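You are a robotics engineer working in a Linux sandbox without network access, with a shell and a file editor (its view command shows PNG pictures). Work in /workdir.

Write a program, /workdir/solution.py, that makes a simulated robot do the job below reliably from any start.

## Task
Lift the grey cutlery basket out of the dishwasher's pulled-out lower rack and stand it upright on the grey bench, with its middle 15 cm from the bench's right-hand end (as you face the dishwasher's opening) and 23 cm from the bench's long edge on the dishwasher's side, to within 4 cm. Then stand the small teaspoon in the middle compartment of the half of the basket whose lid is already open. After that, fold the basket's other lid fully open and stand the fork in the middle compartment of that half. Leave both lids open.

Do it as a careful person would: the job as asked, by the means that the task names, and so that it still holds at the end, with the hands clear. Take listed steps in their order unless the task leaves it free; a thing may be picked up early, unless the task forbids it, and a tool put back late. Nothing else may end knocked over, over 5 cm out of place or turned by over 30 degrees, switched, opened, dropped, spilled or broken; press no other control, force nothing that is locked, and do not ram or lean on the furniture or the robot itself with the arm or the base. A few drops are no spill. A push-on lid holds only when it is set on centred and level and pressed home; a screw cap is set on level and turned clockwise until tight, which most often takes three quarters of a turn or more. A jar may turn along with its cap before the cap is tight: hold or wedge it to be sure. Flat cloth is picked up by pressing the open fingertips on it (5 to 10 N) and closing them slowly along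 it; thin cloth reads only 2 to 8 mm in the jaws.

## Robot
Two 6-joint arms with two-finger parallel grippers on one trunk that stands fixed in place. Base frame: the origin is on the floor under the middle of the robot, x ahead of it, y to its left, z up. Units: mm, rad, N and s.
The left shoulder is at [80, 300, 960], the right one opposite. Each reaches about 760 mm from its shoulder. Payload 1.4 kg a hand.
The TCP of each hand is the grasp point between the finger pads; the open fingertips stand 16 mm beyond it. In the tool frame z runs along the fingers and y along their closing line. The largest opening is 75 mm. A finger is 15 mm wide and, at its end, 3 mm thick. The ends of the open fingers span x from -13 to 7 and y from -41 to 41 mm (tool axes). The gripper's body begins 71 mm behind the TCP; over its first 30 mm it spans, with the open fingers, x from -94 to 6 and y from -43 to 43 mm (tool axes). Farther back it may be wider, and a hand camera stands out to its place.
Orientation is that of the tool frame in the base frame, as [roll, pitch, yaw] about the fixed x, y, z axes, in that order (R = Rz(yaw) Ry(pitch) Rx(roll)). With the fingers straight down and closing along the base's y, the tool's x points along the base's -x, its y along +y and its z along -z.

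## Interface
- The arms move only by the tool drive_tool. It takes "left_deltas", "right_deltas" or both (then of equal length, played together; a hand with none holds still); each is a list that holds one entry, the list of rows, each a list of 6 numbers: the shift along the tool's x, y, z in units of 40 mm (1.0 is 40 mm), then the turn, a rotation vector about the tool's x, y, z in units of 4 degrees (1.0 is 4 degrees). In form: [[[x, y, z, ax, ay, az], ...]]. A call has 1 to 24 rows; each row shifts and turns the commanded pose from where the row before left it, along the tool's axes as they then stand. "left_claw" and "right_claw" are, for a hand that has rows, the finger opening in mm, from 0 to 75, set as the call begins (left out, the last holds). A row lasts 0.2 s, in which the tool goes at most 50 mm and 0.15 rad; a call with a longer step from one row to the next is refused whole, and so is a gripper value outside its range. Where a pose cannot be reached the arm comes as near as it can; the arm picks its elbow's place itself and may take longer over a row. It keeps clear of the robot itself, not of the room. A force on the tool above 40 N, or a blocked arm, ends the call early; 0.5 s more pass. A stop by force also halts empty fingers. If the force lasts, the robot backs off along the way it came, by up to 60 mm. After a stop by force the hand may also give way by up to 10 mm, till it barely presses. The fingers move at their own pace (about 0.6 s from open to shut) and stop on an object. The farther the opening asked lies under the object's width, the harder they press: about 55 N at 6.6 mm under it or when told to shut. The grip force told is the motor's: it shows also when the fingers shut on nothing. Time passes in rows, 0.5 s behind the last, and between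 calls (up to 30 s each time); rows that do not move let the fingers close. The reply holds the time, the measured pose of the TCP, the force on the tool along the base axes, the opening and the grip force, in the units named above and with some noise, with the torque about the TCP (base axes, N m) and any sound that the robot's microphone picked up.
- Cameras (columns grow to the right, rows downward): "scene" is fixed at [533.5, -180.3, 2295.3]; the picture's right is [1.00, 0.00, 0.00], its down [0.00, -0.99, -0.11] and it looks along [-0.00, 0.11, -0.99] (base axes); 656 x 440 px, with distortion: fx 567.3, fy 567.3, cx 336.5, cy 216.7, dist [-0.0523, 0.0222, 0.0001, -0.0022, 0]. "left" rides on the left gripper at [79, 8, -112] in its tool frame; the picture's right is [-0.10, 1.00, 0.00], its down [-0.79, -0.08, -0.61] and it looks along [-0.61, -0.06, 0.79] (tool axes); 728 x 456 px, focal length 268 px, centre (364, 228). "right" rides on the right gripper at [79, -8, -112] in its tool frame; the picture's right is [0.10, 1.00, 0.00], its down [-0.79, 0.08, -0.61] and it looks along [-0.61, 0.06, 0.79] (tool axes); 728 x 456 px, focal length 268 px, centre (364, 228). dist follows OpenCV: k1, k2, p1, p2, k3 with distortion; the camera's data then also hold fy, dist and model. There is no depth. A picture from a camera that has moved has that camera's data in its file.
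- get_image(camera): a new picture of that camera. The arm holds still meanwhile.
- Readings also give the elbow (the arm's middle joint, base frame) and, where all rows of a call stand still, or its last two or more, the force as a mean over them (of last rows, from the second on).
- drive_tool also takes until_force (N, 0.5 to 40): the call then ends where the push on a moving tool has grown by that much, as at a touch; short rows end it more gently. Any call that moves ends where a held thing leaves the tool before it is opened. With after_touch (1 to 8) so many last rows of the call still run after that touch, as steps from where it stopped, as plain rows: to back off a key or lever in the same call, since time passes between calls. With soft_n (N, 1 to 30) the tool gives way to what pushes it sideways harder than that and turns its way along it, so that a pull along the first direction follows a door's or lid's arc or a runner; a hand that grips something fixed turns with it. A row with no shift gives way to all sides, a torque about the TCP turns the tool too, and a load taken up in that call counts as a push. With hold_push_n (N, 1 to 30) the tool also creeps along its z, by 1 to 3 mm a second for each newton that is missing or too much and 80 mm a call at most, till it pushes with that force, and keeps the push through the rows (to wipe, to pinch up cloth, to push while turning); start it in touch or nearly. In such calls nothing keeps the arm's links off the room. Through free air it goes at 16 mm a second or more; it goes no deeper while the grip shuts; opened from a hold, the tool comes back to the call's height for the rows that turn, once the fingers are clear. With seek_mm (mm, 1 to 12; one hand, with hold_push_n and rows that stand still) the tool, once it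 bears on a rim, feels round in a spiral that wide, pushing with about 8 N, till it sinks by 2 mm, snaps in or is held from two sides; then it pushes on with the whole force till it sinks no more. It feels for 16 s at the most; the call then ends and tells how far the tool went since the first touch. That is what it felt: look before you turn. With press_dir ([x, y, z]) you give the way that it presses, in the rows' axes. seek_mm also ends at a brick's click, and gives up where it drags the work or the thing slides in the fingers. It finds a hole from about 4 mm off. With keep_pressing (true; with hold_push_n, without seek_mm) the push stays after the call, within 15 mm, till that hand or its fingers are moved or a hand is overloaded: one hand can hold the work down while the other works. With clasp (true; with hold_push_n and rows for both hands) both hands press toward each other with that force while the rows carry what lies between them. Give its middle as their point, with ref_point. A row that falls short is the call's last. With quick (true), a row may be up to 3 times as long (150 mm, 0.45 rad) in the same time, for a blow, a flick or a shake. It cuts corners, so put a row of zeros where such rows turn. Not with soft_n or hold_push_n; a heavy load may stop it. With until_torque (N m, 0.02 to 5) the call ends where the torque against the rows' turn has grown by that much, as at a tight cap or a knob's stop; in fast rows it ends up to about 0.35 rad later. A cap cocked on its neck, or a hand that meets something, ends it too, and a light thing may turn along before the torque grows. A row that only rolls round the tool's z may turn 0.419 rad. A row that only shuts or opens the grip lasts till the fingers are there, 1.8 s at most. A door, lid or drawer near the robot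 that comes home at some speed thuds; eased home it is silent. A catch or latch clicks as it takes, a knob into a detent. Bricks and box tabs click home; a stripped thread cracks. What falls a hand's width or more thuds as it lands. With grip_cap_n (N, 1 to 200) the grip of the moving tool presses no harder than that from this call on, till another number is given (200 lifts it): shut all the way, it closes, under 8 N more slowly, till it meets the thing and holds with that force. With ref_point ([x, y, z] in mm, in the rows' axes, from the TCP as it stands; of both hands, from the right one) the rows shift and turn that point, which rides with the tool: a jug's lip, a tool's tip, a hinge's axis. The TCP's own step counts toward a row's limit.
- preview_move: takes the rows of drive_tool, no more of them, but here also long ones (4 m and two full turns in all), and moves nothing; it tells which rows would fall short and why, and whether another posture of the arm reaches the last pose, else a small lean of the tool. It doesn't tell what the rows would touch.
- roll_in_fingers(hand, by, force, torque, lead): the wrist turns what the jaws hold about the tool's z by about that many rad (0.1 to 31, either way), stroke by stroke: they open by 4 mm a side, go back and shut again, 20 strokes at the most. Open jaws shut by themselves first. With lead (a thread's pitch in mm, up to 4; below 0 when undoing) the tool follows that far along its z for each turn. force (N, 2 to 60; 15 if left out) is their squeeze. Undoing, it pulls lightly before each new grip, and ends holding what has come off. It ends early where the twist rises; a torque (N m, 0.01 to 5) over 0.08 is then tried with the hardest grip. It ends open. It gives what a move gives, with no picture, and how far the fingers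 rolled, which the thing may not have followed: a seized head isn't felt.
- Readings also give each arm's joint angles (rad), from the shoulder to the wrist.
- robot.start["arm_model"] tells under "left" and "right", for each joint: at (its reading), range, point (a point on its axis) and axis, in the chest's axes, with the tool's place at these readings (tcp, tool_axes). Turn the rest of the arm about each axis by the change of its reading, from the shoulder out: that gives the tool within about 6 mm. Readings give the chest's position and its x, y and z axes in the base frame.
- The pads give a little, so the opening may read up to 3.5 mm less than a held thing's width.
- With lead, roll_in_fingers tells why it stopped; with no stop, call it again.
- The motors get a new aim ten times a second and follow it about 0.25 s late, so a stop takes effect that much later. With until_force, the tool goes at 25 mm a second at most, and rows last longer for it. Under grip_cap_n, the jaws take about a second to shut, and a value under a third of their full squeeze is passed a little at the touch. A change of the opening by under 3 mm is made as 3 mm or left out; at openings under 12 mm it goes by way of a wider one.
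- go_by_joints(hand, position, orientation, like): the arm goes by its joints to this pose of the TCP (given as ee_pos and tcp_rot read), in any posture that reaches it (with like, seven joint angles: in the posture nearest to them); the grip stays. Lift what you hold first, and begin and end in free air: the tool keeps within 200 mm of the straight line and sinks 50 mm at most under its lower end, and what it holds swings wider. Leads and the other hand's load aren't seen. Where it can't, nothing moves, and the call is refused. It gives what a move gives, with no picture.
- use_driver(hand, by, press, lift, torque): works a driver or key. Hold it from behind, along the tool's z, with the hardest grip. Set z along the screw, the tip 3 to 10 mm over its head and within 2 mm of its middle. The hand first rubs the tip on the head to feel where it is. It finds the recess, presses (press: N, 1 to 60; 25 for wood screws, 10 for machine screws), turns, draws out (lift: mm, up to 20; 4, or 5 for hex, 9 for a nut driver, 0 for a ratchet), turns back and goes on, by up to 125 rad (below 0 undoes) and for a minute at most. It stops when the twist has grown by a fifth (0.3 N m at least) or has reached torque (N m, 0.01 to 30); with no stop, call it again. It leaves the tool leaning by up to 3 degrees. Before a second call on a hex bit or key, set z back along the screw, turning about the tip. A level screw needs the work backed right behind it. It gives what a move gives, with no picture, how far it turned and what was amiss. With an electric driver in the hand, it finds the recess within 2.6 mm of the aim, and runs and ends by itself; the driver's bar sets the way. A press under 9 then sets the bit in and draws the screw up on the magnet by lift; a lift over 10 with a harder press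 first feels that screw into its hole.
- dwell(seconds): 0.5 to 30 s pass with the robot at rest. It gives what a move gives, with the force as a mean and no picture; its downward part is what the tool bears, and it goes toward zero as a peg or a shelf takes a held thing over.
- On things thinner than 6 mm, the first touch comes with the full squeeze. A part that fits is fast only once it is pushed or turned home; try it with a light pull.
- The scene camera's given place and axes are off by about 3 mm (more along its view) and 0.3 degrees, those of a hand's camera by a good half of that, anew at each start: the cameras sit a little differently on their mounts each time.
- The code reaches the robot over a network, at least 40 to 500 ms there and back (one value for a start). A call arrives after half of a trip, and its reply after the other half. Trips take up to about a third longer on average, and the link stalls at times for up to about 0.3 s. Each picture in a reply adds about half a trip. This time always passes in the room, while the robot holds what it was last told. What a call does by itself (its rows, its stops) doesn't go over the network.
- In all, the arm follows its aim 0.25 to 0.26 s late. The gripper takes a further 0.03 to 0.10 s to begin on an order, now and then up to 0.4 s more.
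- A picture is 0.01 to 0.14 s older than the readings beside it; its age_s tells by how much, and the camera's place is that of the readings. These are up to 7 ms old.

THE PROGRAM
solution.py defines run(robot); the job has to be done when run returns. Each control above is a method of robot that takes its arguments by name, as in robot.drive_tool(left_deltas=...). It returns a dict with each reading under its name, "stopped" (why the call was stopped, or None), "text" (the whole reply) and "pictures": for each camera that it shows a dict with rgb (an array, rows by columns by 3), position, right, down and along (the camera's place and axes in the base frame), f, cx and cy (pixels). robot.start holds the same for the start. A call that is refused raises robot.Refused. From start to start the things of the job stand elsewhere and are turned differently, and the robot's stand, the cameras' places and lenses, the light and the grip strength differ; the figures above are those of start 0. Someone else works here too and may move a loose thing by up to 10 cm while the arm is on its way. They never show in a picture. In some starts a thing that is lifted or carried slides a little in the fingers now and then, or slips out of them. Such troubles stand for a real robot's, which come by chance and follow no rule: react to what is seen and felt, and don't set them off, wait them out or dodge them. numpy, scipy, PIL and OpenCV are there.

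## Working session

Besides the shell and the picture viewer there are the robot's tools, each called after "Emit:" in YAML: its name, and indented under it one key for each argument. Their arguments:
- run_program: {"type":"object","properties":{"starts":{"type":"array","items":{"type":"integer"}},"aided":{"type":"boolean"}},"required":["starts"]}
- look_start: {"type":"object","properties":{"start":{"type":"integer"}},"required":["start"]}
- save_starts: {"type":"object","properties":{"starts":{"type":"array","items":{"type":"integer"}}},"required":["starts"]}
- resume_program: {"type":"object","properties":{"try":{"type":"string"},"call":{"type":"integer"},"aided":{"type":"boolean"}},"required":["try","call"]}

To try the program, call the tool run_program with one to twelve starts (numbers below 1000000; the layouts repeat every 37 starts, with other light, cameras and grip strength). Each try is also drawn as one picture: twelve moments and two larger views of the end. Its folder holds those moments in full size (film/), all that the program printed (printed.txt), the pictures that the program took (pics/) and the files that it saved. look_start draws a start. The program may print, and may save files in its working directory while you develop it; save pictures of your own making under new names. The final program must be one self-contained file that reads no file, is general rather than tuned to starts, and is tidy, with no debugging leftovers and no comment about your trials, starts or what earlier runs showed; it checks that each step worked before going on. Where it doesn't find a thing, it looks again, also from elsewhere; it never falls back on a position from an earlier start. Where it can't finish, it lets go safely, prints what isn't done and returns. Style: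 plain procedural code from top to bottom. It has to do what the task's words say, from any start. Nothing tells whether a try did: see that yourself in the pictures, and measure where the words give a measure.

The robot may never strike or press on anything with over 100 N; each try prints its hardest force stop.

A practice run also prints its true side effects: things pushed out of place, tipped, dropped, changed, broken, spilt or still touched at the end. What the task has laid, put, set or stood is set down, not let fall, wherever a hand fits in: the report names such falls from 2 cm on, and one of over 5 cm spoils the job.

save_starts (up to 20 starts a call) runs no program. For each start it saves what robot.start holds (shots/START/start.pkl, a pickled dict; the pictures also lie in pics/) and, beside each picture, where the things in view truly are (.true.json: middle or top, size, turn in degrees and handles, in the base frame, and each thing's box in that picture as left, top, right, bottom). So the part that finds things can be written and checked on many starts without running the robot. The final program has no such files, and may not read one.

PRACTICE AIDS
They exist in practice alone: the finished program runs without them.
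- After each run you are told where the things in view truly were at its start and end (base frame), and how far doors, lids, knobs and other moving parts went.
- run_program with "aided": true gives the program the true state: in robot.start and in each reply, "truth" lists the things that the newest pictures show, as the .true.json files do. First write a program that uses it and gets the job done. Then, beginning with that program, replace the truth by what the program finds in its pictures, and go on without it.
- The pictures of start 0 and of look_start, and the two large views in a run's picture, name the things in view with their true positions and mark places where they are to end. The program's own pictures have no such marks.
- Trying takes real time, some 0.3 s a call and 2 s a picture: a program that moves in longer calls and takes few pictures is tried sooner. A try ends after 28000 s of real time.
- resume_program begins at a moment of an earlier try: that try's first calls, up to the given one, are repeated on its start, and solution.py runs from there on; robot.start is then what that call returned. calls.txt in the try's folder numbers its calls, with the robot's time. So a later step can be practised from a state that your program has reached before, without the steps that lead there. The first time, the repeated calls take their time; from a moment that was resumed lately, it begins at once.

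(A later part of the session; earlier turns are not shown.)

Emit:
run_program:
  starts: [13,21,30]
  aided: true

```text
start 13: the program ran to its end; ended at 689 s after 346 calls; force stops 0; side effects: none; picture: runs/019_start13/film.png
truly, at the start (base frame, mm): cutlery basket middle [696.0, -286.0, 946.0], turned 165.0 degrees; loading bench top [1000.0, 35.0, 710.0], turned -180.0 degrees; teaspoon middle [599.0, 150.0, 717.0], turned 82.0 degrees; right basket lid middle [649.0, -274.0, 965.0], turned to -0.0 degrees (shut 0.0, open 86.0); fork middle [289.0, 130.0, 721.0], turned -168.0 degrees; basket middle right well top [659.0, -276.0, 840.0], turned 165.0 degrees; steel dishwasher lower rack middle [710.0, -342.0, 880.0], slid to 525.0 (shut 0.0, open 525.0); left basket lid middle [710.0, -290.0, 1001.0], turned to 86.0 degrees (shut 0.0, open 86.0); steel dishwasher door middle [717.0, -316.0, 764.0], turned to 90.0 degrees (shut 0.0, open 90.0)
truly, at the end (base frame, mm): cutlery basket middle [337.0, -81.0, 819.0], turned -104.0 degrees; loading bench top [1000.0, 35.0, 710.0], turned -180.0 degrees; teaspoon middle [349.0, -26.0, 775.0], turned -47.0 degrees; basket middle left well top [347.0, -44.0, 713.0], turned -104.0 degrees; right basket lid middle [334.0, -95.0, 874.0], turned to 86.0 degrees (shut 0.0, open 86.0); fork middle [309.0, -205.0, 786.0], turned -106.0 degrees; basket middle right well top [328.0, -119.0, 713.0], turned -104.0 degrees; left basket lid middle [341.0, -67.0, 874.0], turned to 86.0 degrees (shut 0.0, open 86.0)
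truly, parts that move: right basket lid turns from 0 (shut) to 86 (open) degrees: -0 at the start, -0 to 86 on the way, 86 at the end; steel dishwasher lower rack slides from 0 (shut) to 525 (open) mm: 525 at the start, 525 to 525 on the way, 525 at the end; left basket lid turns from 0 (shut) to 86 (open) degrees: 86 at the start, 84.9 to 86 on the way, 86 at the end; steel dishwasher door turns from 0 (shut) to 90 (open) degrees: 90 at the start, 90 to 90 on the way, 90 at the end; steel dishwasher tablet cover slides from 0 (shut) to 66 (open) mm: 66 at the start, 66 to 66 on the way, 66 at the end; steel dishwasher cover release key slides from 0 (shut) to 2 (open) mm: -0 at the start, -0 to -0 on the way, -0 at the end; front cup shelf turns from 0 (shut) to 95 (open) degrees: -0 at the start, -0 to -0 on the way, -0 at the end
/-56 13r64/-56 10r56/-72u 10r48/-72u 10r56/-56u 10r48/-56u 9r64/-56u [-205.2 -205.2 -205.2 -205.2 -205.2 -205.2 -205.2 -205.2 -205.2 -205.2]
relay fork 36.0 left [286.9 241.6 710. ] 125.10000000000001 [ 0.  0. -1.] 0.0
fork seen [285.3 126.  714.6] -168.5957436407235
fork tracked [281.2 125.1 712.8] -168.39894025080142 0.4345894820002272
253 touch l t 524.0 p [332.4 136.2 723.9] err [-0.7  0.4  5.1] [ 0.3 -0.2  0.2] F [-1.7, 1.8, 5.6] open 49.9
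sits [-52.8   0.2  11.2] [-53.   0.  16.] 9.1
in hand 0.63 [-0.1  0.9 -0.1] [ 0.1  0.  -1.4] tip [-0.2 -1.5 -0.1]
in hand 0.62 [0.7 0.6 2.2] [-0.8 -1.8 -1.5] tip [-0.1 -1.7  5.2]
basket off by [ 1.1  5.3 -0. ]
fork options 13r74/-56 13r56/-72 13r64/-72 13r56/-56 13r64/-56 10r56/-72u 10r48/-72u 10r56/-56u 10r48/-56u 9r64/-56u [  30.    30.    30.    30.    30.    30.    30.    30.    30.  -205.2]
fork seen [285.1 243.2 721.4] 125.25425181477019
fork tracked [287.5 248.4 718.7] 124.30842660616437 0.28086269339674763
297 touch r t 595.9 p [322.6 204.8 734.7] err [ 2.7  3.9 15.9] [ 0.7 -0.6  0. ] F [-3.9, -5.8, 3.6] open 49.6
sits [-54.3  -4.8  16.3] [-57.5   0.   18.1] 9.1
in hand 0.45 [ 0.1  1.9 -0.3] [-0.3  0.   0.3] tip [ 0.1  2.5 -0.3]
in hand 0.7 [-2.   1.7 -7.5] [2.5 3.7 1.2] tip [ -0.9   3.  -13.9]
basket seen [-0.6  1.4 -0.7] [   71.6  -103.9 22428.5]
in hand 0.48 [-3.5 -0.1  0.2] [0.4 0.  0.1] tip [-3.5 -0.1  0.2]
in hand 0.72 [  0.1  -1.7 -20.9] [ 1.5 14.8 -2. ] tip [  2.2  -5.3 -46.6]
basket seen [-1.3 10.1 -4.9] [   66.7  -112.5 22106.3]
standing 12.556884765625 [ 59.2  -4.2 170.9]
basket seen [  2.1 -11.4   5.5] [   52.1   -97.7 22504.5]
313 foot [ 56.4   1.4 132.4] r t 628.9 p [ 316.4 -148.8 1006.1] err [1.3 0.3 0.2] [-0.  -0.2  0.1] F [0.8, 0.1, -3.3] open 9.1
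318 foot [61.7 -3.  93.8] r t 635.2 p [ 313.3 -150.4  967.7] err [-1.8 -1.3 -3.3] [-0.9  0.7 -0.5] F [0.3, -1.3, -2.4] open 9.1
319 foot [62.5 -4.3 54.6] r t 637.2 p [ 312.9 -151.2  928.4] err [-2.2 -2.1 -2.5] [-0.8  1.  -0.7] F [0.1, -0.8, 1.9] open 9.1
320 foot [61.6 -2.8 21.3] r t 639.0 p [ 314.1 -150.9  895.1] err [-1.  -1.8 -0.8] [-0.7  0.9 -0.8] F [-1.4, -0.3, 4.2] open 9.1
333 touch [ 47.1   9.9 -19.5] r t 654.0 p [ 322.3 -145.2  854. ] err [ 7.2  3.9 10.1] [ 1.1 -1.8 -0.1] F [-1.6, -0.9, 6.4] open 9.1
basket off by [ 6.7 17.3  0. ]
basket seen [-5.6  1.3  0.6] [   52.4   -92.2 22389.6]
lids [86.5 82.8]
basket off by [ 6.8 17.2  0. ]
basket seen [-0.8 -2.1 -1.4] [   62.5    66.1 22658.8]
lids [86.5 88.8]
basket off by [ 6.6 17.4  0. ]
Done.

start 21: the program ran to its end; ended at 402 s after 256 calls; force stops 0; side effects: none; picture: runs/019_start21/film.png
truly, at the start (base frame, mm): cutlery basket middle [696.0, -236.0, 946.0], turned 165.0 degrees; loading bench top [1000.0, 85.0, 710.0], turned -180.0 degrees; teaspoon middle [476.0, 231.0, 717.0], turned -117.0 degrees; right basket lid middle [649.0, -224.0, 965.0], turned to -0.0 degrees (shut 0.0, open 86.0); fork middle [309.0, 191.0, 721.0], turned 81.0 degrees; basket middle right well top [659.0, -226.0, 840.0], turned 165.0 degrees; steel dishwasher lower rack middle [710.0, -292.0, 880.0], slid to 525.0 (shut 0.0, open 525.0); left basket lid middle [710.0, -240.0, 1001.0], turned to 86.0 degrees (shut 0.0, open 86.0); steel dishwasher door middle [717.0, -266.0, 764.0], turned to 90.0 degrees (shut 0.0, open 90.0)
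truly, at the end (base frame, mm): cutlery basket middle [333.0, -32.0, 819.0], turned -104.0 degrees; loading bench top [1000.0, 85.0, 710.0], turned -180.0 degrees; teaspoon middle [359.0, -5.0, 781.0], turned 117.0 degrees; right basket lid middle [330.0, -46.0, 874.0], turned to 85.9 degrees (shut 0.0, open 86.0); fork middle [308.0, -121.0, 832.0], turned -106.0 degrees; basket middle right well top [324.0, -69.0, 713.0], turned -104.0 degrees; left basket lid middle [337.0, -17.0, 874.0], turned to 86.0 degrees (shut 0.0, open 86.0)
truly, parts that move: right basket lid turns from 0 (shut) to 86 (open) degrees: -0 at the start, -0 to 86 on the way, 85.9 at the end; steel dishwasher lower rack slides from 0 (shut) to 525 (open) mm: 525 at the start, 525 to 525 on the way, 525 at the end; left basket lid turns from 0 (shut) to 86 (open) degrees: 86 at the start, 85.3 to 86 on the way, 86 at the end; steel dishwasher door turns from 0 (shut) to 90 (open) degrees: 90 at the start, 90 to 90 on the way, 90 at the end; steel dishwasher tablet cover slides from 0 (shut) to 66 (open) mm: 66 at the start, 66 to 66 on the way, 66 at the end; steel dishwasher cover release key slides from 0 (shut) to 2 (open) mm: -0 at the start, -0 to -0 on the way, -0 at the end; front cup shelf turns from 0 (shut) to 95 (open) degrees: -0 at the start, -0 to -0 on the way, -0 at the end
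1, 2.7] open 0.0
basket off by [-4.8 15.2  0.1]
basket seen [ 0.7 -6.5  4.7] [   54.7   -87.5 22454.3]
lids [85. 85.]
basket off by [-4.8 15.1  0.1]
fork options 13r56/-56 13r56/-72 11r64/-56 11r64/-72 11r74/-56 [-136.7 -133.  -134.9 -131.3 -135.5]
relay fork 15.950504302978516 left [283.8 257.8 710. ] 125.2 [-0.7  0.  -0.7] 0.0
fork seen [310.6 188.8 710. ] 81.9369091337196
fork tracked [311.4 194.8 709.6] 81.5356554935376 0.31120464255371694
169 touch l t 273.8 p [303.4 151.8 730.8] err [-1.7 -0.4  8.6] [-1.1  0.3  0.2] F [-2.6, 3.0, 12.8] open 49.7
sits [-43.6  -1.2  21.4] [-43.1   0.   14.6] 9.0
in hand 0.34 [11.3 -0.8 -0. ] [ 0.3 -0.1  0.1] tip [11.2 -0.8  0.2]
in hand 0.28 [15.9 -1.5  1.7] [0.9 1.4 0.5] tip [16.4 -1.  -0.7]
basket off by [-4.9 15.3  0.1]
fork options 13r56/-56 13r56/-72 11r64/-56 11r64/-72 11r74/-56 [ 8.5 -1.5 15.9  7.8  0.1]
fork seen [273.1 267.9 711.2] 123.93847934979443
fork tracked [270.2 268.7 710.7] 123.85010965436136 0.28894527239536494
209 touch r t 324.9 p [304.1 220.2 719.6] err [0.3 1.5 8.2] [-0.  -0.  -0.1] F [-6.1, -8.6, 4.8] open 49.6
sits [-57.8  -4.4   9.1] [-60.3   0.   18.8] 9.2
in hand 0.62 [-1.6 -0.4  0. ] [ 0.1 -0.1  0.7] tip [-1.6  0.8  0.1]
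in hand 0.71 [  0.4  -0.7 -11.7] [ 1.9 11.7  0.2] tip [  2.6  -0.8 -31.9]
basket seen [-4.   6.5  9.6] [   52.6  -125.  22398.3]
in hand 0.46 [-7.9  0.1 -0.4] [0.2 0.2 0.2] tip [-7.8  0.3 -0.7]
in hand 0.63 [ -2.4  -0.3 -16.5] [ 2.9 12.2 -0.6] tip [ -0.2  -1.8 -37.5]
basket seen [-1.2 -4.3  5.8] [   61.   -141.8 22378. ]
standing 12.5689697265625 [ 55.3  -2.2 167.1]
basket seen [ 0.7  5.9 -3. ] [   57.8   -84.5 22490.1]
224 foot [ 56.6  -1.1 131.4] r t 353.1 p [ 305.5  -81.7 1013.7] err [-1.   0.5 -0.7] [-0.1 -0.2 -0.1] F [0.3, -1.2, 1.7] open 9.2
229 foot [57.4  0.  96.9] r t 357.8 p [306.4 -82.7 979.2] err [-0.1 -0.5 -0.2] [-0.1 -0.2 -0.2] F [-0.2, -0.7, -3.4] open 9.2
230 foot [55.6 -0.6 60.4] r t 359.3 p [306.5 -81.3 942.7] err [-0.   0.9  3.3] [ 0.2 -0.1 -0. ] F [-0.8, -0.4, 2.6] open 9.2
231 foot [50.4  0.8 28.4] r t 360.7 p [308.2 -79.1 910.7] err [1.7 3.1 6.3] [ 1.1 -0.3  0.2] F [-0.4, 0.0, 1.7] open 9.2
243 touch [ 42.7   6.  -14.4] r t 370.1 p [311.5 -75.2 867.7] err [ 5.   7.  11.3] [ 2.  -1.6  0.4] F [-0.9, -1.7, 5.7] open 9.2
basket off by [-1.3 22.1  0.1]
basket seen [ 0.6 -7.5  4.4] [   60.    -96.7 22378.4]
lids [88. 85.]
basket off by [-1.3 22.2  0.1]
basket seen [11.2  1.3  3.5] [   75.8   -43.6 22436.4]
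lids [88. 91.]
basket off by [-1.3 22.1  0.1]
Done.

start 30: the program ran to its end; ended at 566 s after 324 calls; force stops 0; side effects: none; picture: runs/019_start30/film.png
truly, at the start (base frame, mm): cutlery basket middle [696.0, -236.0, 946.0], turned 165.0 degrees; loading bench top [1000.0, 85.0, 710.0], turned -180.0 degrees; teaspoon middle [515.0, 154.0, 717.0], turned 17.0 degrees; right basket lid middle [649.0, -224.0, 965.0], turned to -0.0 degrees (shut 0.0, open 86.0); fork middle [371.0, 304.0, 721.0], turned -16.0 degrees; steel dishwasher lower rack middle [710.0, -292.0, 880.0], slid to 525.0 (shut 0.0, open 525.0); left basket lid middle [710.0, -240.0, 1001.0], turned to 86.0 degrees (shut 0.0, open 86.0); steel dishwasher door middle [717.0, -266.0, 764.0], turned to 90.0 degrees (shut 0.0, open 90.0)
truly, at the end (base frame, mm): cutlery basket middle [326.0, -42.0, 819.0], turned -95.0 degrees; loading bench top [1000.0, 85.0, 710.0], turned -180.0 degrees; teaspoon middle [344.0, -14.0, 781.0], turned 140.0 degrees; basket middle left well top [329.0, -3.0, 713.0], turned -95.0 degrees; right basket lid middle [324.0, -56.0, 874.0], turned to 86.0 degrees (shut 0.0, open 86.0); fork middle [338.0, -84.0, 800.0], turned -159.0 degrees; basket middle right well top [322.0, -81.0, 713.0], turned -95.0 degrees; left basket lid middle [327.0, -27.0, 874.0], turned to 85.9 degrees (shut 0.0, open 86.0)
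truly, parts that move: right basket lid turns from 0 (shut) to 86 (open) degrees: -0 at the start, -0 to 86 on the way, 86 at the end; steel dishwasher lower rack slides from 0 (shut) to 525 (open) mm: 525 at the start, 525 to 525 on the way, 525 at the end; left basket lid turns from 0 (shut) to 86 (open) degrees: 86 at the start, 82.9 to 86 on the way, 85.9 at the end; steel dishwasher door turns from 0 (shut) to 90 (open) degrees: 90 at the start, 90 to 90 on the way, 90 at the end; steel dishwasher tablet cover slides from 0 (shut) to 66 (open) mm: 66 at the start, 66 to 66 on the way, 66 at the end; steel dishwasher cover release key slides from 0 (shut) to 2 (open) mm: -0 at the start, -0 to -0 on the way, -0 at the end
5   0.   18.9] 10.4
in hand 0.6 [ 6.4 -2.9 -0.1] [-0.2 -0.1 -1.6] tip [ 6.4 -5.6  0.1]
in hand 0.62 [ 6.4 -2.9  0.2] [ 0.2 -1.3 -1.6] tip [ 5.9 -5.7  2.3]
basket seen [  7.8 -30.2  15.5] [   51.   -240.1 22196.8]
Setback: the right hand does not see the basket where it was
   at call 219 t 369.1 ['stand_piece', 'put_in_basket', 'poise_piece', 'measure_basket', 'confirm_basket']
find fork [448.2 209.1 710. ] {'fork': array([435.4, 203.5])}
basket off by [-7.3  8.   0.1]
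fork options 13r74/-56 13r56/-72 13r64/-72 13r56/-56 13r64/-56 [-205.2   30.    17.4   30.   -14.2]
Setback: the fork is not where it was
   at call 249 t 433.7 ['stand_piece', 'pick_up']
find fork [447.  208.8 710. ] {'fork': array([435.8, 203.7])}
basket off by [-4.8  7.8  0.1]
fork options 13r74/-56 13r56/-72 13r64/-72 13r56/-56 13r64/-56 [-205.2   30.    14.5   30.   -20.9]
fork seen [447.2 203.5 716.7] -0.7699261797337412
fork tracked [439.9 204.5 717. ] -1.0081837522004486 0.30292622247556855
280 touch r t 492.1 p [362.6 209.7 735.5] err [ 1.2  3.9 13.6] [ 0.5 -0.7  0.2] F [-4.5, -12.2, 6.4] open 49.8
sits [-76.3   6.9  18.5] [-78.5   0.   18.9] 10.4
in hand 0.59 [ 6.1 -2.8 -0.2] [-0.2 -0.  -1.4] tip [ 6.1 -5.2 -0.2]
in hand 0.62 [ 1.8 -2.5  5.3] [-0.2 -4.4 -1.5] tip [-0.2 -4.9 12.8]
basket seen [ -0.3 -11.3   2.2] [   73.3  -136.5 21927. ]
in hand 0.65 [ 0.2  0.6 -0.7] [0.3 0.  0.1] tip [ 0.2  0.7 -0.8]
in hand 0.83 [ -0.9  -0.3 -15.8] [ 0.1  8.9 -0.3] tip [  1.2  -0.8 -31.3]
basket seen [ 1.4  4.6 -2.4] [   82.4  -158.3 22397.8]
standing 13.8665771484375 [ 63.  -29.3 193.6]
basket seen [ 5.6 11.5 -9.6] [   54.    -91.  22409.4]
299 foot [ 52.6  -4.6 135.5] r t 523.0 p [ 297.   -90.8 1019.7] err [-0.3  0.2  0.5] [ 0.1 -0.2 -0.1] F [2.1, 1.6, 0.0] open 10.4
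304 foot [54.1 -4.5 98.5] r t 527.7 p [297.5 -91.  982.8] err [ 0.2 -0.1 -1.3] [-0.3  0.  -0.1] F [0.5, -0.5, 0.1] open 10.4
305 foot [56.  -5.1 58.4] r t 529.3 p [296.8 -92.5 942.7] err [-0.5 -1.6 -1.4] [-0.4  0.1 -0.2] F [-1.5, -0.4, 1.7] open 10.4
306 foot [55.5 -5.  23.6] r t 530.7 p [297.  -91.8 908. ] err [-0.3 -0.9 -1.2] [-0.5  0.1 -0.2] F [-1.1, 0.3, 2.1] open 10.4
311 touch [46.3  3.6 11.7] r t 535.0 p [302.5 -87.2 895.3] err [5.1 3.8 6.2] [ 0.6 -1.2 -0.3] F [-0.9, 0.7, 3.1] open 10.4
basket off by [-3.9  7.9  0.1]
basket seen [-2.2 -0.6 -5.1] [   71.5   -78.3 22484.1]
lids [79.8 86.5]
basket off by [-3.5  8.2  0.1]
basket seen [-7.5 -9.8 -6.1] [   70.9    47.9 22554.9]
lids [79.8 89.5]
basket off by [-3.5  8.1  0.1]
Done.
```

View /workdir/runs/019_start13/film.png

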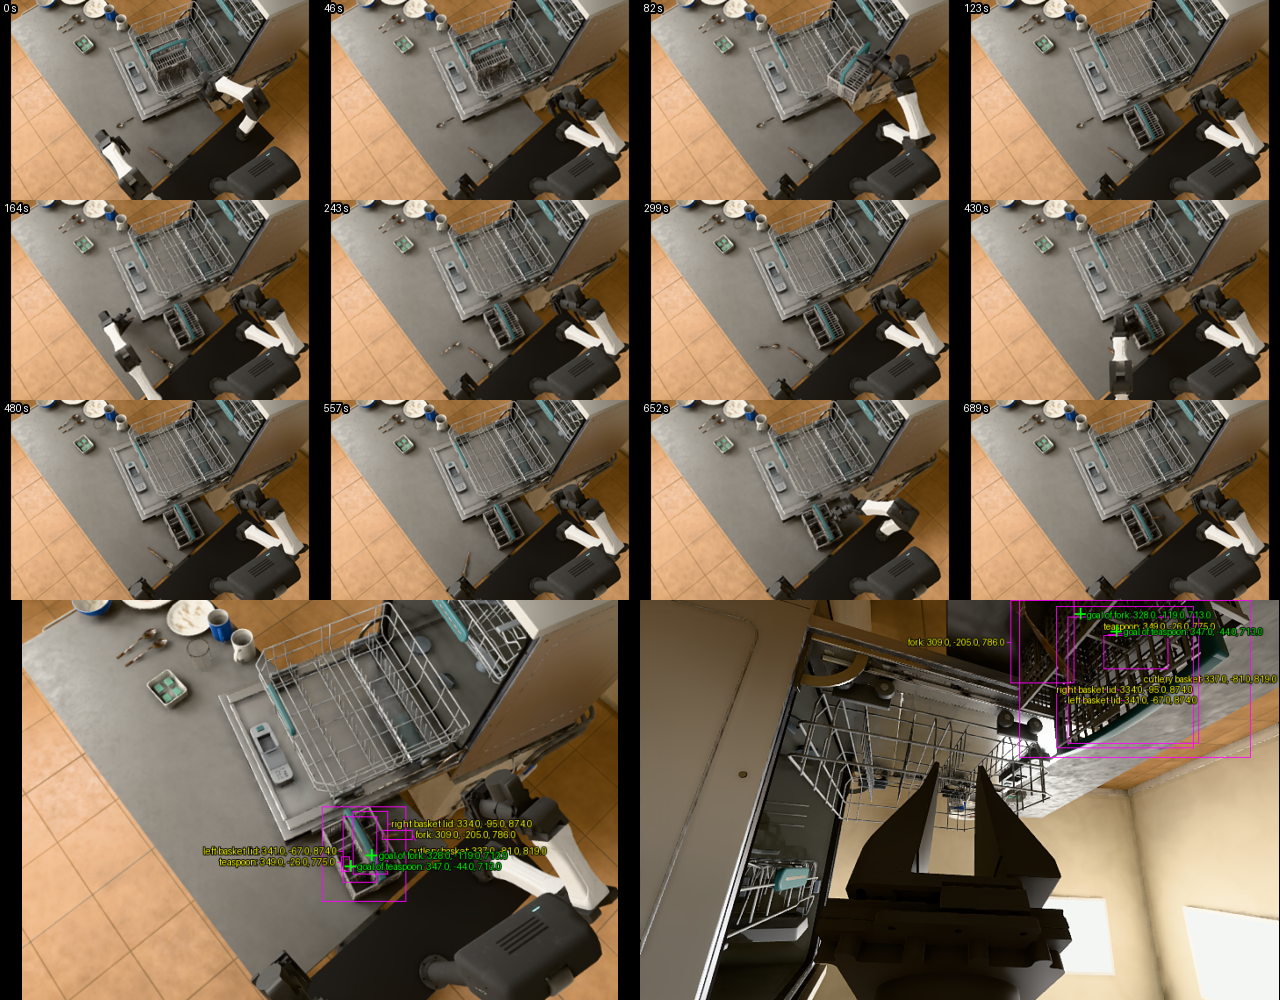

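View /workdir/runs/019_start21/film.png

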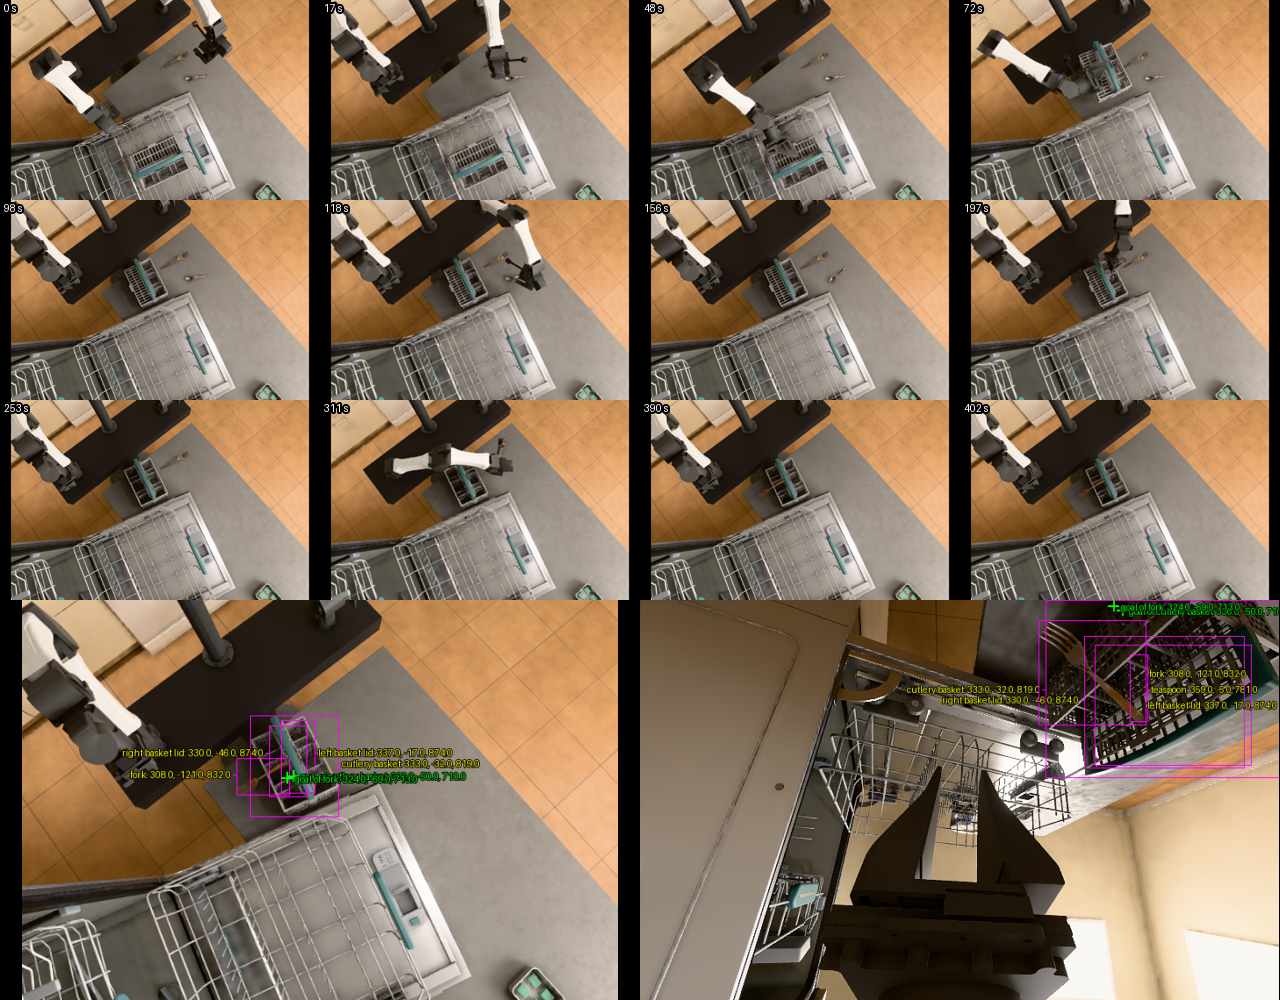

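```bash
cd /workdir; export OMP_NUM_THREADS=1 OPENBLAS_NUM_THREADS=1; cat dev/load.py dev/v5.py dev/v6.py dev/v3.py; python3 dev/v6.py 19:13 280 346; python3 dev/v6.py 19:21 200 256;
```

```text
"""Loads the parts into one namespace, for offline tests."""
import glob,pickle,json,sys,time
for f in sorted(glob.glob('/workdir/parts/[0-9]*.py')): exec(compile(open(f).read(),f,'exec'))
np.set_printoptions(precision=1,suppress=True,linewidth=170)
def shot(s):
    st=pickle.load(open(f'/workdir/shots/{s}/start.pkl','rb'));t={}
    for c in ('left','right','scene'): t.update({x['name']:x for x in json.load(open(f'/workdir/shots/{s}/pics/000_{c}.true.json'))['things']})
    return st,t
def grid(ims,cols):
    H=max(i.shape[0] for i in ims);W=max(i.shape[1] for i in ims)
    M=np.zeros((H*((len(ims)+cols-1)//cols),W*cols,3),np.uint8)
    for k,i in enumerate(ims): M[k//cols*H:k//cols*H+i.shape[0],k%cols*W:k%cols*W+i.shape[1]]=i
    return M
def bgr(rgb,sc=1,gamma=1):
    im=np.uint8(255*(np.clip(np.nan_to_num(rgb),0,255)/255)**gamma)[:,:,::-1]
    return np.ascontiguousarray(cv2.resize(im,None,fx=sc,fy=sc,interpolation=cv2.INTER_CUBIC if sc>1 else cv2.INTER_AREA))
def draw(img,c,P,col=(0,0,255),sc=1):
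    P=np.asarray(P,float);Q=np.concatenate([np.linspace(a,b,12) for a,b in zip(P,P[1:])]) if len(P)>1 else P
    ok=apply(inv(c['pose']),Q)[:,2]>5
    uv=(project(c,Q[ok])+.5)*sc-.5
    if len(uv)>1: cv2.polylines(img,[np.int32(np.clip(uv,-1e4,1e4)*16)],False,col,1,cv2.LINE_AA,4)
    elif len(uv): cv2.circle(img,tuple(np.int32(uv[0]*16).tolist()),32,col,-1,cv2.LINE_AA,4)
def ticks(im,x0,y0,res,step=20):
    im=np.ascontiguousarray(im)
    for x in range(int(np.ceil(x0/step)*step),int(x0+im.shape[1]*res),step):
        cv2.putText(im,str(x),(int((x-x0)/res),10),0,.35,(0,255,255))
        for y in range(int(np.ceil(y0/step)*step),int(y0+im.shape[0]*res),step):
            cv2.drawMarker(im,(int((x-x0)/res),int((y-y0)/res)),(0,0,255),cv2.MARKER_CROSS,5);cv2.putText(im,str(y),(0,int((y-y0)/res)),0,.35,(0,255,255))
    return im
def wrapd(a): return (a+180)%360-180
def log(run):
    a,_,b=str(run).partition(':')
    return pickle.load(open(glob.glob(f'/workdir/runs/{int(a):03d}_*{"start"+b if b else ""}/log.pkl')[0],'rb'))
def shots_of(run):
    st,L=log(run);out=[]
    for e in L:
        if e['call']=='get_image':
            n=e['args']['camera'];c=camera_of(e['reply'],n);c.update(name=n,e=e)
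            if n!='scene': NOW.update(e['now']);c['q']=read_joints(n);c['read']=read_pose(n)
            out.append(c)
    return out
def truth(r): return {t['name']:t for t in r.get('truth',[])}
def dots(im,c,P,col=(0,0,255),sc=1):
    for uv in project(c,P): cv2.circle(im,tuple(np.int32(np.clip(((uv+.5)*sc-.5)*16,-3e4,3e4)).tolist()),12,col,-1,cv2.LINE_AA,4)
def draw_basket(im,c,B,sc=1,col=(0,0,255)):
    y=np.linspace(-112.2,112.2,15);z=BAR_MIDDLE+5.7-BAR_BOW*(y/POST)**2
    for x in(-10.2,10.2): draw(im,c,apply(B,np.vstack([[x,-112.2,131],np.c_[0*y+x,y,z],[x,112.2,131]])),col,sc)
    draw(im,c,apply(B,[[81,-112,127],[81,112,127],[-81,112,127],[-81,-112,127],[81,-112,127]]),(0,255,0),sc)
class Replay:
    """Feeds logged pictures to look()."""
    def __init__(s): s.e=None
    def get_image(s,camera): return s.e['reply']
def replay_looks(run):
    st,L=log(run);R=Replay();NOW.update(st);WORLD.update(robot=R,lying={},standing={})
    c=camera_of(st,'scene');WORLD['washer'],WORLD['basket']=find_dishwasher(c);WORLD['bench']=find_bench(c,WORLD['washer']);WORLD['lids']={1:0,-1:LID_OPEN}
    for h in SIDE: ARM[h]=dict(offset=np.zeros(6),claw=75,load=NO_LOAD,sightings=[],mount=inv(read_pose(h))@camera_of(st,h)['pose'])
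    for e in L:
        if e['call']=='get_image' and e['args']['camera']!='scene':
            R.e=e;NOW.update(e['now']);h=e['args']['camera'];c=look(h);c.update(name=h,e=e);yield c
def logged_cam(L,k):
    """The picture of call k as look() gave it (pose with the offsets of the following call)."""
    e=L[k];h=e['args']['camera'];c=camera_of(e['reply'],h);nx=L[min(k+1,len(L)-1)];c.update(e=e,world=nx['world'],arm=nx['arm'])
    if h=='scene': c['pose']=nx['world'].get('scene camera',c['pose']);return c
    m=nx['arm'][h]['mount'];read=c['pose']@inv(m);hide_hand(c,read,e['now'][h+'_opening']);c['q']=joints_for(h,read)
    c['tool']=tool_at(h,c['q']+nx['arm'][h]['offset']);c['pose']=c['tool']@m;return c
def all_cams(run):
    st,L=log(run);return [logged_cam(L,k) for k,e in enumerate(L) if e['call']=='get_image']
def limits(hand,P,boxes,claw,load=NO_LOAD,n=4):
    q=joints_to_reach(hand,P)[None];c,r=arm_balls(hand,q+ARM[hand]['offset'],claw,load);nh=len(hand_balls(claw));out=[]
    G=np.array([box_distance((boxes[0][k:k+1],boxes[1][k:k+1]),c)[0]-r for k in range(len(boxes[0]))])
    for k in np.argsort(G.min(1))[:n]:
        b=G[k].argmin();nm='hand%s'%hand_balls(claw)[b].round() if b<nh else 'load' if b<nh+len(load) else 'limb%d'%(b-nh-len(load))
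        out.append('%.0f %s~box%s'%(G[k,b],nm,(2*boxes[1][k]).round()))
    return ' | '.join(out)+' joints %.0f'%(joint_room(q)[0]/DEG)
def state(L,k):
    e=L[k];WORLD.clear();WORLD.update(e['world']);ARM.update(e['arm']);NOW.update(e['now'])
from load import *
# v5.py RUN:call,call ... : montage of the pictures of these calls with overlays
ims=[];sc=float(sys.argv[1]);cols=int(sys.argv[2])
for a in sys.argv[3:]:
    run,calls=a.split('/');st,L=log(run)
    for n in map(int,calls.split(',')):
        k=n-1;c=logged_cam(L,k);im=bgr(c['rgb'],sc,0.7);W=c['world']
        if 'basket' in W: draw_basket(im,c,W['basket'],sc)
        if c['name']!='scene' and c['arm'][c['name']]['holds'] in CUTLERY:
            A=c['arm'][c['name']];dots(im,c,apply(c['tool']@inv(A['grip']),outline_of(A['holds'])[0][::3]),(0,255,255),sc)
        for nm,p in W['lying'].items(): dots(im,c,apply(p,outline_of(nm)[0][::3]),(255,255,0),sc)
        cv2.putText(im,'%s %d %s'%(run,n,'/'.join(c['e']['where'][-3:-1])),(4,14),0,.5,(0,255,255));ims.append(im)
cv2.imwrite('/workdir/view/a.png',grid(ims,cols))
from load import *
st,L=log(sys.argv[1])
print([(e['n'],e['args']['camera'][0],e['where'][-2][:14]) for e in L[int(sys.argv[2]):int(sys.argv[3])] if e['call']=='get_image'])
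from load import *
for run in sys.argv[1:]:
    st,L=log(run);print('==',run);last={}
    for k,e in enumerate(L):
        t=truth(e['reply'])
        for n in ('cutlery basket','teaspoon','fork'):
            b=t.get(n)
            if b and e['call']=='get_image' and (n not in last or norm(np.array(b['centre'])-last[n])>2.5):
                last[n]=np.array(b['centre']);W=L[min(k+1,len(L)-1)]['world']
                M=W.get('basket') if n[0]=='c' else W['lying'].get(n)
                print(e['n'],e['args']['camera'],'/'.join(e['where'][-4:-1]),n,b['centre'],b.get('yaw'),b.get('tilt'),'model',(M[:3,3],round(heading(M[:,0])/DEG,1)) if M is not None else None)
[(284, 'r', 'pick_up'), (301, 'r', 'sight_held_pie'), (304, 'r', 'look_from'), (307, 'r', 'sight_held_pie'), (310, 'r', 'poise_piece'), (338, 's', 'look_from_abov'), (340, 'r', 'look_from'), (342, 's', 'look_from_abov'), (344, 'l', 'look_from'), (346, 's', 'look_from_abov')]
[(213, 'r', 'sight_held_pie'), (216, 'r', 'look_from'), (219, 'r', 'sight_held_pie'), (223, 'r', 'poise_piece'), (248, 's', 'look_from_abov'), (250, 'r', 'look_from'), (252, 's', 'look_from_abov'), (254, 'l', 'look_from'), (256, 's', 'look_from_abov')]
```

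```bash
cd /workdir; cat runs/019_start13/printed.txt | cut -c1-220 | head -90
```

```text
find teaspoon [599.1 155.  710. ] {'teaspoon': array([597.3, 149.1])}
find fork [288.4 132.3 710. ] {'fork': array([278.8, 124.6])}
basket off by [ 365.1 -186.4  127.2]
stand [330.5 -84.3 710. ] -104.9 worth 22.386844158172607 24.034200976285064 7
room for teaspoon 30.0 30.0
room for fork 36.0 36.0
carry right [-57.   0.   0.] 1.0 6.0 [330.5 -84.3 710. ] -104.9 23.2586669921875
basket seen [-1.  -0.1 -0.7] [   69.3  -129.6 22389.5]
27 lifted r t 76.5 p [ 695.4 -282.  1213.6] err [  5.6   1.4 -36.2] [-0.1  5.7  0.1] F [-7.5, -0.7, -6.4] open 13.4
30 foot miss [ -7.1  -4.2 209.1] r t 90.2 p [ 337.2  -70.  1131.3] err [  2.8  -0.5 -10.6] [-1.   2.6 -0.7] F [-0.2, -0.6, 0.5] open 13.1
held miss [ 5.4  6.8 -0. ] 3.97840231505516
32 foot miss [ -6.9  -4.8 189.1] r t 92.2 p [ 333.3  -78.1 1111.2] err [  3.5  -1.2 -11.9] [-1.   2.8 -0.5] F [6.8, -0.4, -2.4] open 13.1
33 foot miss [ -8.9  -4.8 132.2] r t 93.9 p [ 332.2  -78.4 1054.3] err [  2.3  -1.5 -10.1] [-0.9  3.  -0.8] F [-0.1, -0.5, 0.6] open 13.1
held miss [ 2.7 -0.4  0. ] 0.2599216235132067
35 foot miss [-8.  -5.1 75.3] r t 96.4 p [329.1 -77.9 997.4] err [  1.9  -1.2 -10. ] [-1.   2.6 -1. ] F [-0.9, -1.1, 1.1] open 13.1
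36 foot miss [-9.1 -5.4 30.1] r t 98.1 p [327.8 -78.2 952.2] err [  0.6  -1.5 -10.2] [-1.1  2.6 -1. ] F [-2.8, 0.4, 2.6] open 13.1
44 touch r t 107.2 p [329.3 -77.4 933.4] err [ 2.1 -0.8  3. ] [ 0.1 -2.  -0.2] F [-1.2, -0.1, 3.3] open 13.1
45 righted r t 109.4 p [323.2 -97.7 930.4] err [1.8 1.  7.3] [ 0.5 -2.2  0.4] F [1.7, 2.2, 2.7] open 13.1
47 let go r t 112.4 p [323.3 -97.7 930.5] err [ 0.1 -0.   0.1] [0.1 0.1 0.1] F [-1.4, 1.2, 1.7] open 36.2
basket off by [-0.1  3.1  0. ]
basket off by [0.2 2.9 0. ]
basket seen [-1.   1.2  1.9] [   61.9   -13.8 22518.9]
lids [ 2.5 91. ]
basket off by [0.3 3.  0. ]
teaspoon options 11l56/-48 11l64/-48 [-205.2 -205.2]
relay teaspoon 30.0 left [451.9 241.9 710. ] -79.90000000000003 [-0.4  0.  -0.9] 14.999999999999998
teaspoon seen [600.  149.7 706.9] 81.26666547691661
teaspoon tracked [598.6 152.3 706.9] 81.11725678748941 0.4740815747923853
80 touch l t 174.4 p [596.8 130.9 725.1] err [ 2.5 -1.   9.4] [-0.1 -0.4 -0. ] F [-4.4, -0.2, 2.7] open 49.9
sits [-21.9  -4.5  21.2] [-20.8   1.1  18.8] 2.2
in hand 0.0 [0. 0. 0.] [0. 0. 0.] tip [0. 0. 0.]
in hand 0.0 [0. 0. 0.] [0. 0. 0.] tip [0. 0. 0.]
basket off by [0.3 3.2 0. ]
teaspoon options 11l56/-48 11l64/-48 [30. 30.]
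Setback: the teaspoon is not where it was
   at call 104 t 219.9 ['stand_piece', 'pick_up']
find teaspoon [288.4 132.3 710. ] {'teaspoon': array([448.1, 236.6]), 'fork': array([281.3, 126.2])}
basket off by [0.3 3.3 0. ]
teaspoon options 11l56/-48 11l64/-48 [30. 30.]
teaspoon seen [445.4 238.9 707. ] -97.66618532140953
teaspoon tracked [444.3 241.1 708.6] -99.39757436514044 0.28983286143733106
125 touch l t 267.5 p [454.  295.2 723.8] err [0.8 0.3 6.3] [-0.4  0.   0.2] F [-4.8, -2.3, 4.4] open 49.9
sits [-54.7   2.4  15.4] [-54.5   0.   18.9] 7.2
Setback: the left arm was stopped: stopped in row 7 (left hand): the held thing left the tool; the commanded pose is now the measured one
   at call 127 t 272.2 ['stand_piece', 'pick_up', 'glide', 'drive']
find teaspoon [460.1 237.7 710. ] {'teaspoon': array([461.2, 236.4])}
basket off by [-0.1  3.1  0. ]
teaspoon options 11l56/-48 11l64/-48 [-205.2  -12.9]
relay teaspoon 36.0 left [451.9 241.9 710. ] -79.90000000000003 [ 0.  0. -1.] 0.0
teaspoon seen [457.4 234.5 708.6] -125.78523640099002
teaspoon tracked [456.9 233.3 708.8] -126.53998376539668 0.40038586229745654
152 touch l t 332.9 p [469.4 251.1 722.5] err [-0.7  0.1  7.7] [-0.1  0.3  0.2] F [-2.1, 0.4, 6.7] open 49.9
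sits [-22.3  -0.4  13.7] [-22.   0.  16.] 6.4
in hand 0.49 [ 0.1  1.  -0.5] [-0.2 -0.   1. ] tip [ 0.1  2.2 -0.5]
in hand 0.61 [-1.2  1.1 -2.6] [-0.9  5.1  1.3] tip [-0.7  2.7 -8.9]
basket off by [0.2 3.1 0. ]
teaspoon options 11l56/-48 11l64/-48 [30. 30.]
teaspoon seen [448.8 248.1 704. ] -82.5274765203806
teaspoon tracked [447.9 246.7 701.8] -81.7305567681419 0.3700203181174236
187 touch l t 387.4 p [440.9 300.1 723.7] err [ 0.8 -0.6  5.1] [-0.5 -0.2  0.4] F [-5.5, -1.6, 5.4] open 49.9
sits [-53.4   1.3  22. ] [-54.5   0.   18.9] 8.2
in hand 0.48 [ 0.5  1.1 -0.3] [-0.4  0.   0.4] tip [ 0.5  1.6 -0.4]
in hand 0.52 [ 0.7  1.3 -1.1] [-0.5  2.5  0.6] tip [ 1.   2.1 -4.2]
basket seen [-0.4 -0.2  4.8] [   69.1   -30.4 22485.3]
in hand 0.22 [1.2 1.5 0.1] [ 0.7 -0.1  0.5] tip [1.1 1.9 0.3]
in hand 0.46 [ 1.4  1.  -3.4] [-1.1  5.7 -0.9] tip [  1.9   0.  -10.4]
basket seen [ 4.  -3.3 -3.9] [   55.9    21.4 22619.1]
standing 10.875667572021484 [-54.9  -4.6 134.7]
basket seen [-0.4  0.2 -1. ] [   61.8    35.6 22643.2]
205 foot [-51.    2.1 134.4] l t 419.8 p [344.2 -44.1 969.4] err [-0.8 -0.2 -0.1] [ 0.2  0.1 -0.3] F [-4.4, 3.0, -3.7] open 8.2
210 foot [-51.3   3.5  99.4] l t 426.1 p [345.2 -44.1 934.5] err [ 0.2 -0.2 -0. ] [ 0.  -0.2  0. ] F [0.3, -0.3, -2.3] open 8.2
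211 foot [-50.9   3.8  64.8] l t 428.1 p [345.4 -44.7 899.8] err [ 0.4 -0.8  5.3] [ 0.  -0.3  0.3] F [-0.5, 1.3, 1.4] open 8.2
212 foot [-50.6   3.2  29.7] l t 429.9 p [345.2 -45.  864.7] err [ 0.1 -1.1  5.2] [ 0.1 -0.2  0.2] F [0.1, -0.3, 1.5] open 8.2
220 touch [-48.    8.3   3.2] l t 439.0 p [347.9 -47.1 838.1] err [ 2.9 -3.1 10.6] [-0.8 -1.   0.3] F [2.0, -1.4, 2.6] open 8.2
basket off by [0.4 3.1 0. ]
basket seen [-6.1 -0.1  1.9] [   63.7   -89.3 22514.8]
lids [ 1.8 82.8]
lid plan 33.26015276199494 right [-54.8   7.7 -13.8]
232 swept r t 472.1 p [ 314.9 -125.7  914.9] err [ 0.1 -0.9 -1.7] [ 0.   0.4 -0.1] F [-1.9, -2.4, 2.1] open 0.0
basket off by [ 1.   5.5 -0. ]
basket seen [-5.5  1.1  2.2] [   51.    -70.7 22472.3]
lids [90.2 82.8]
basket off by [ 0.7  5.6 -0. ]
fork options 13r74/-56 13r56/-72 13r64/-72 13r56/-56 13r64/-56 10r56/-72u 10r48/-72u 10r56/-56u 10r48/-56u 9r64/-56u [-205.2 -205.2 -205.2 -205.2 -205.2 -205.2 -205.2 -205.2 -205.2 -205.2]
relay fork 36.0 left [286.9 241.6 710. ] 125.10000000000001 [ 0.  0. -1.] 0.0
fork seen [285.3 126.  714.6] -168.5957436407235
fork tracked [281.2 125.1 712.8] -168.39894025080142 0.4345894820002272
253 touch l t 524.0 p [332.4 136.2 723.9] err [-0.7  0.4  5.1] [ 0.3 -0.2  0.2] F [-1.7, 1.8, 5.6] open 49.9
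sits [-52.8   0.2  11.2] [-53.   0.  16.] 9.1
in hand 0.63 [-0.1  0.9 -0.1] [ 0.1  0.  -1.4] tip [-0.2 -1.5 -0.1]
```

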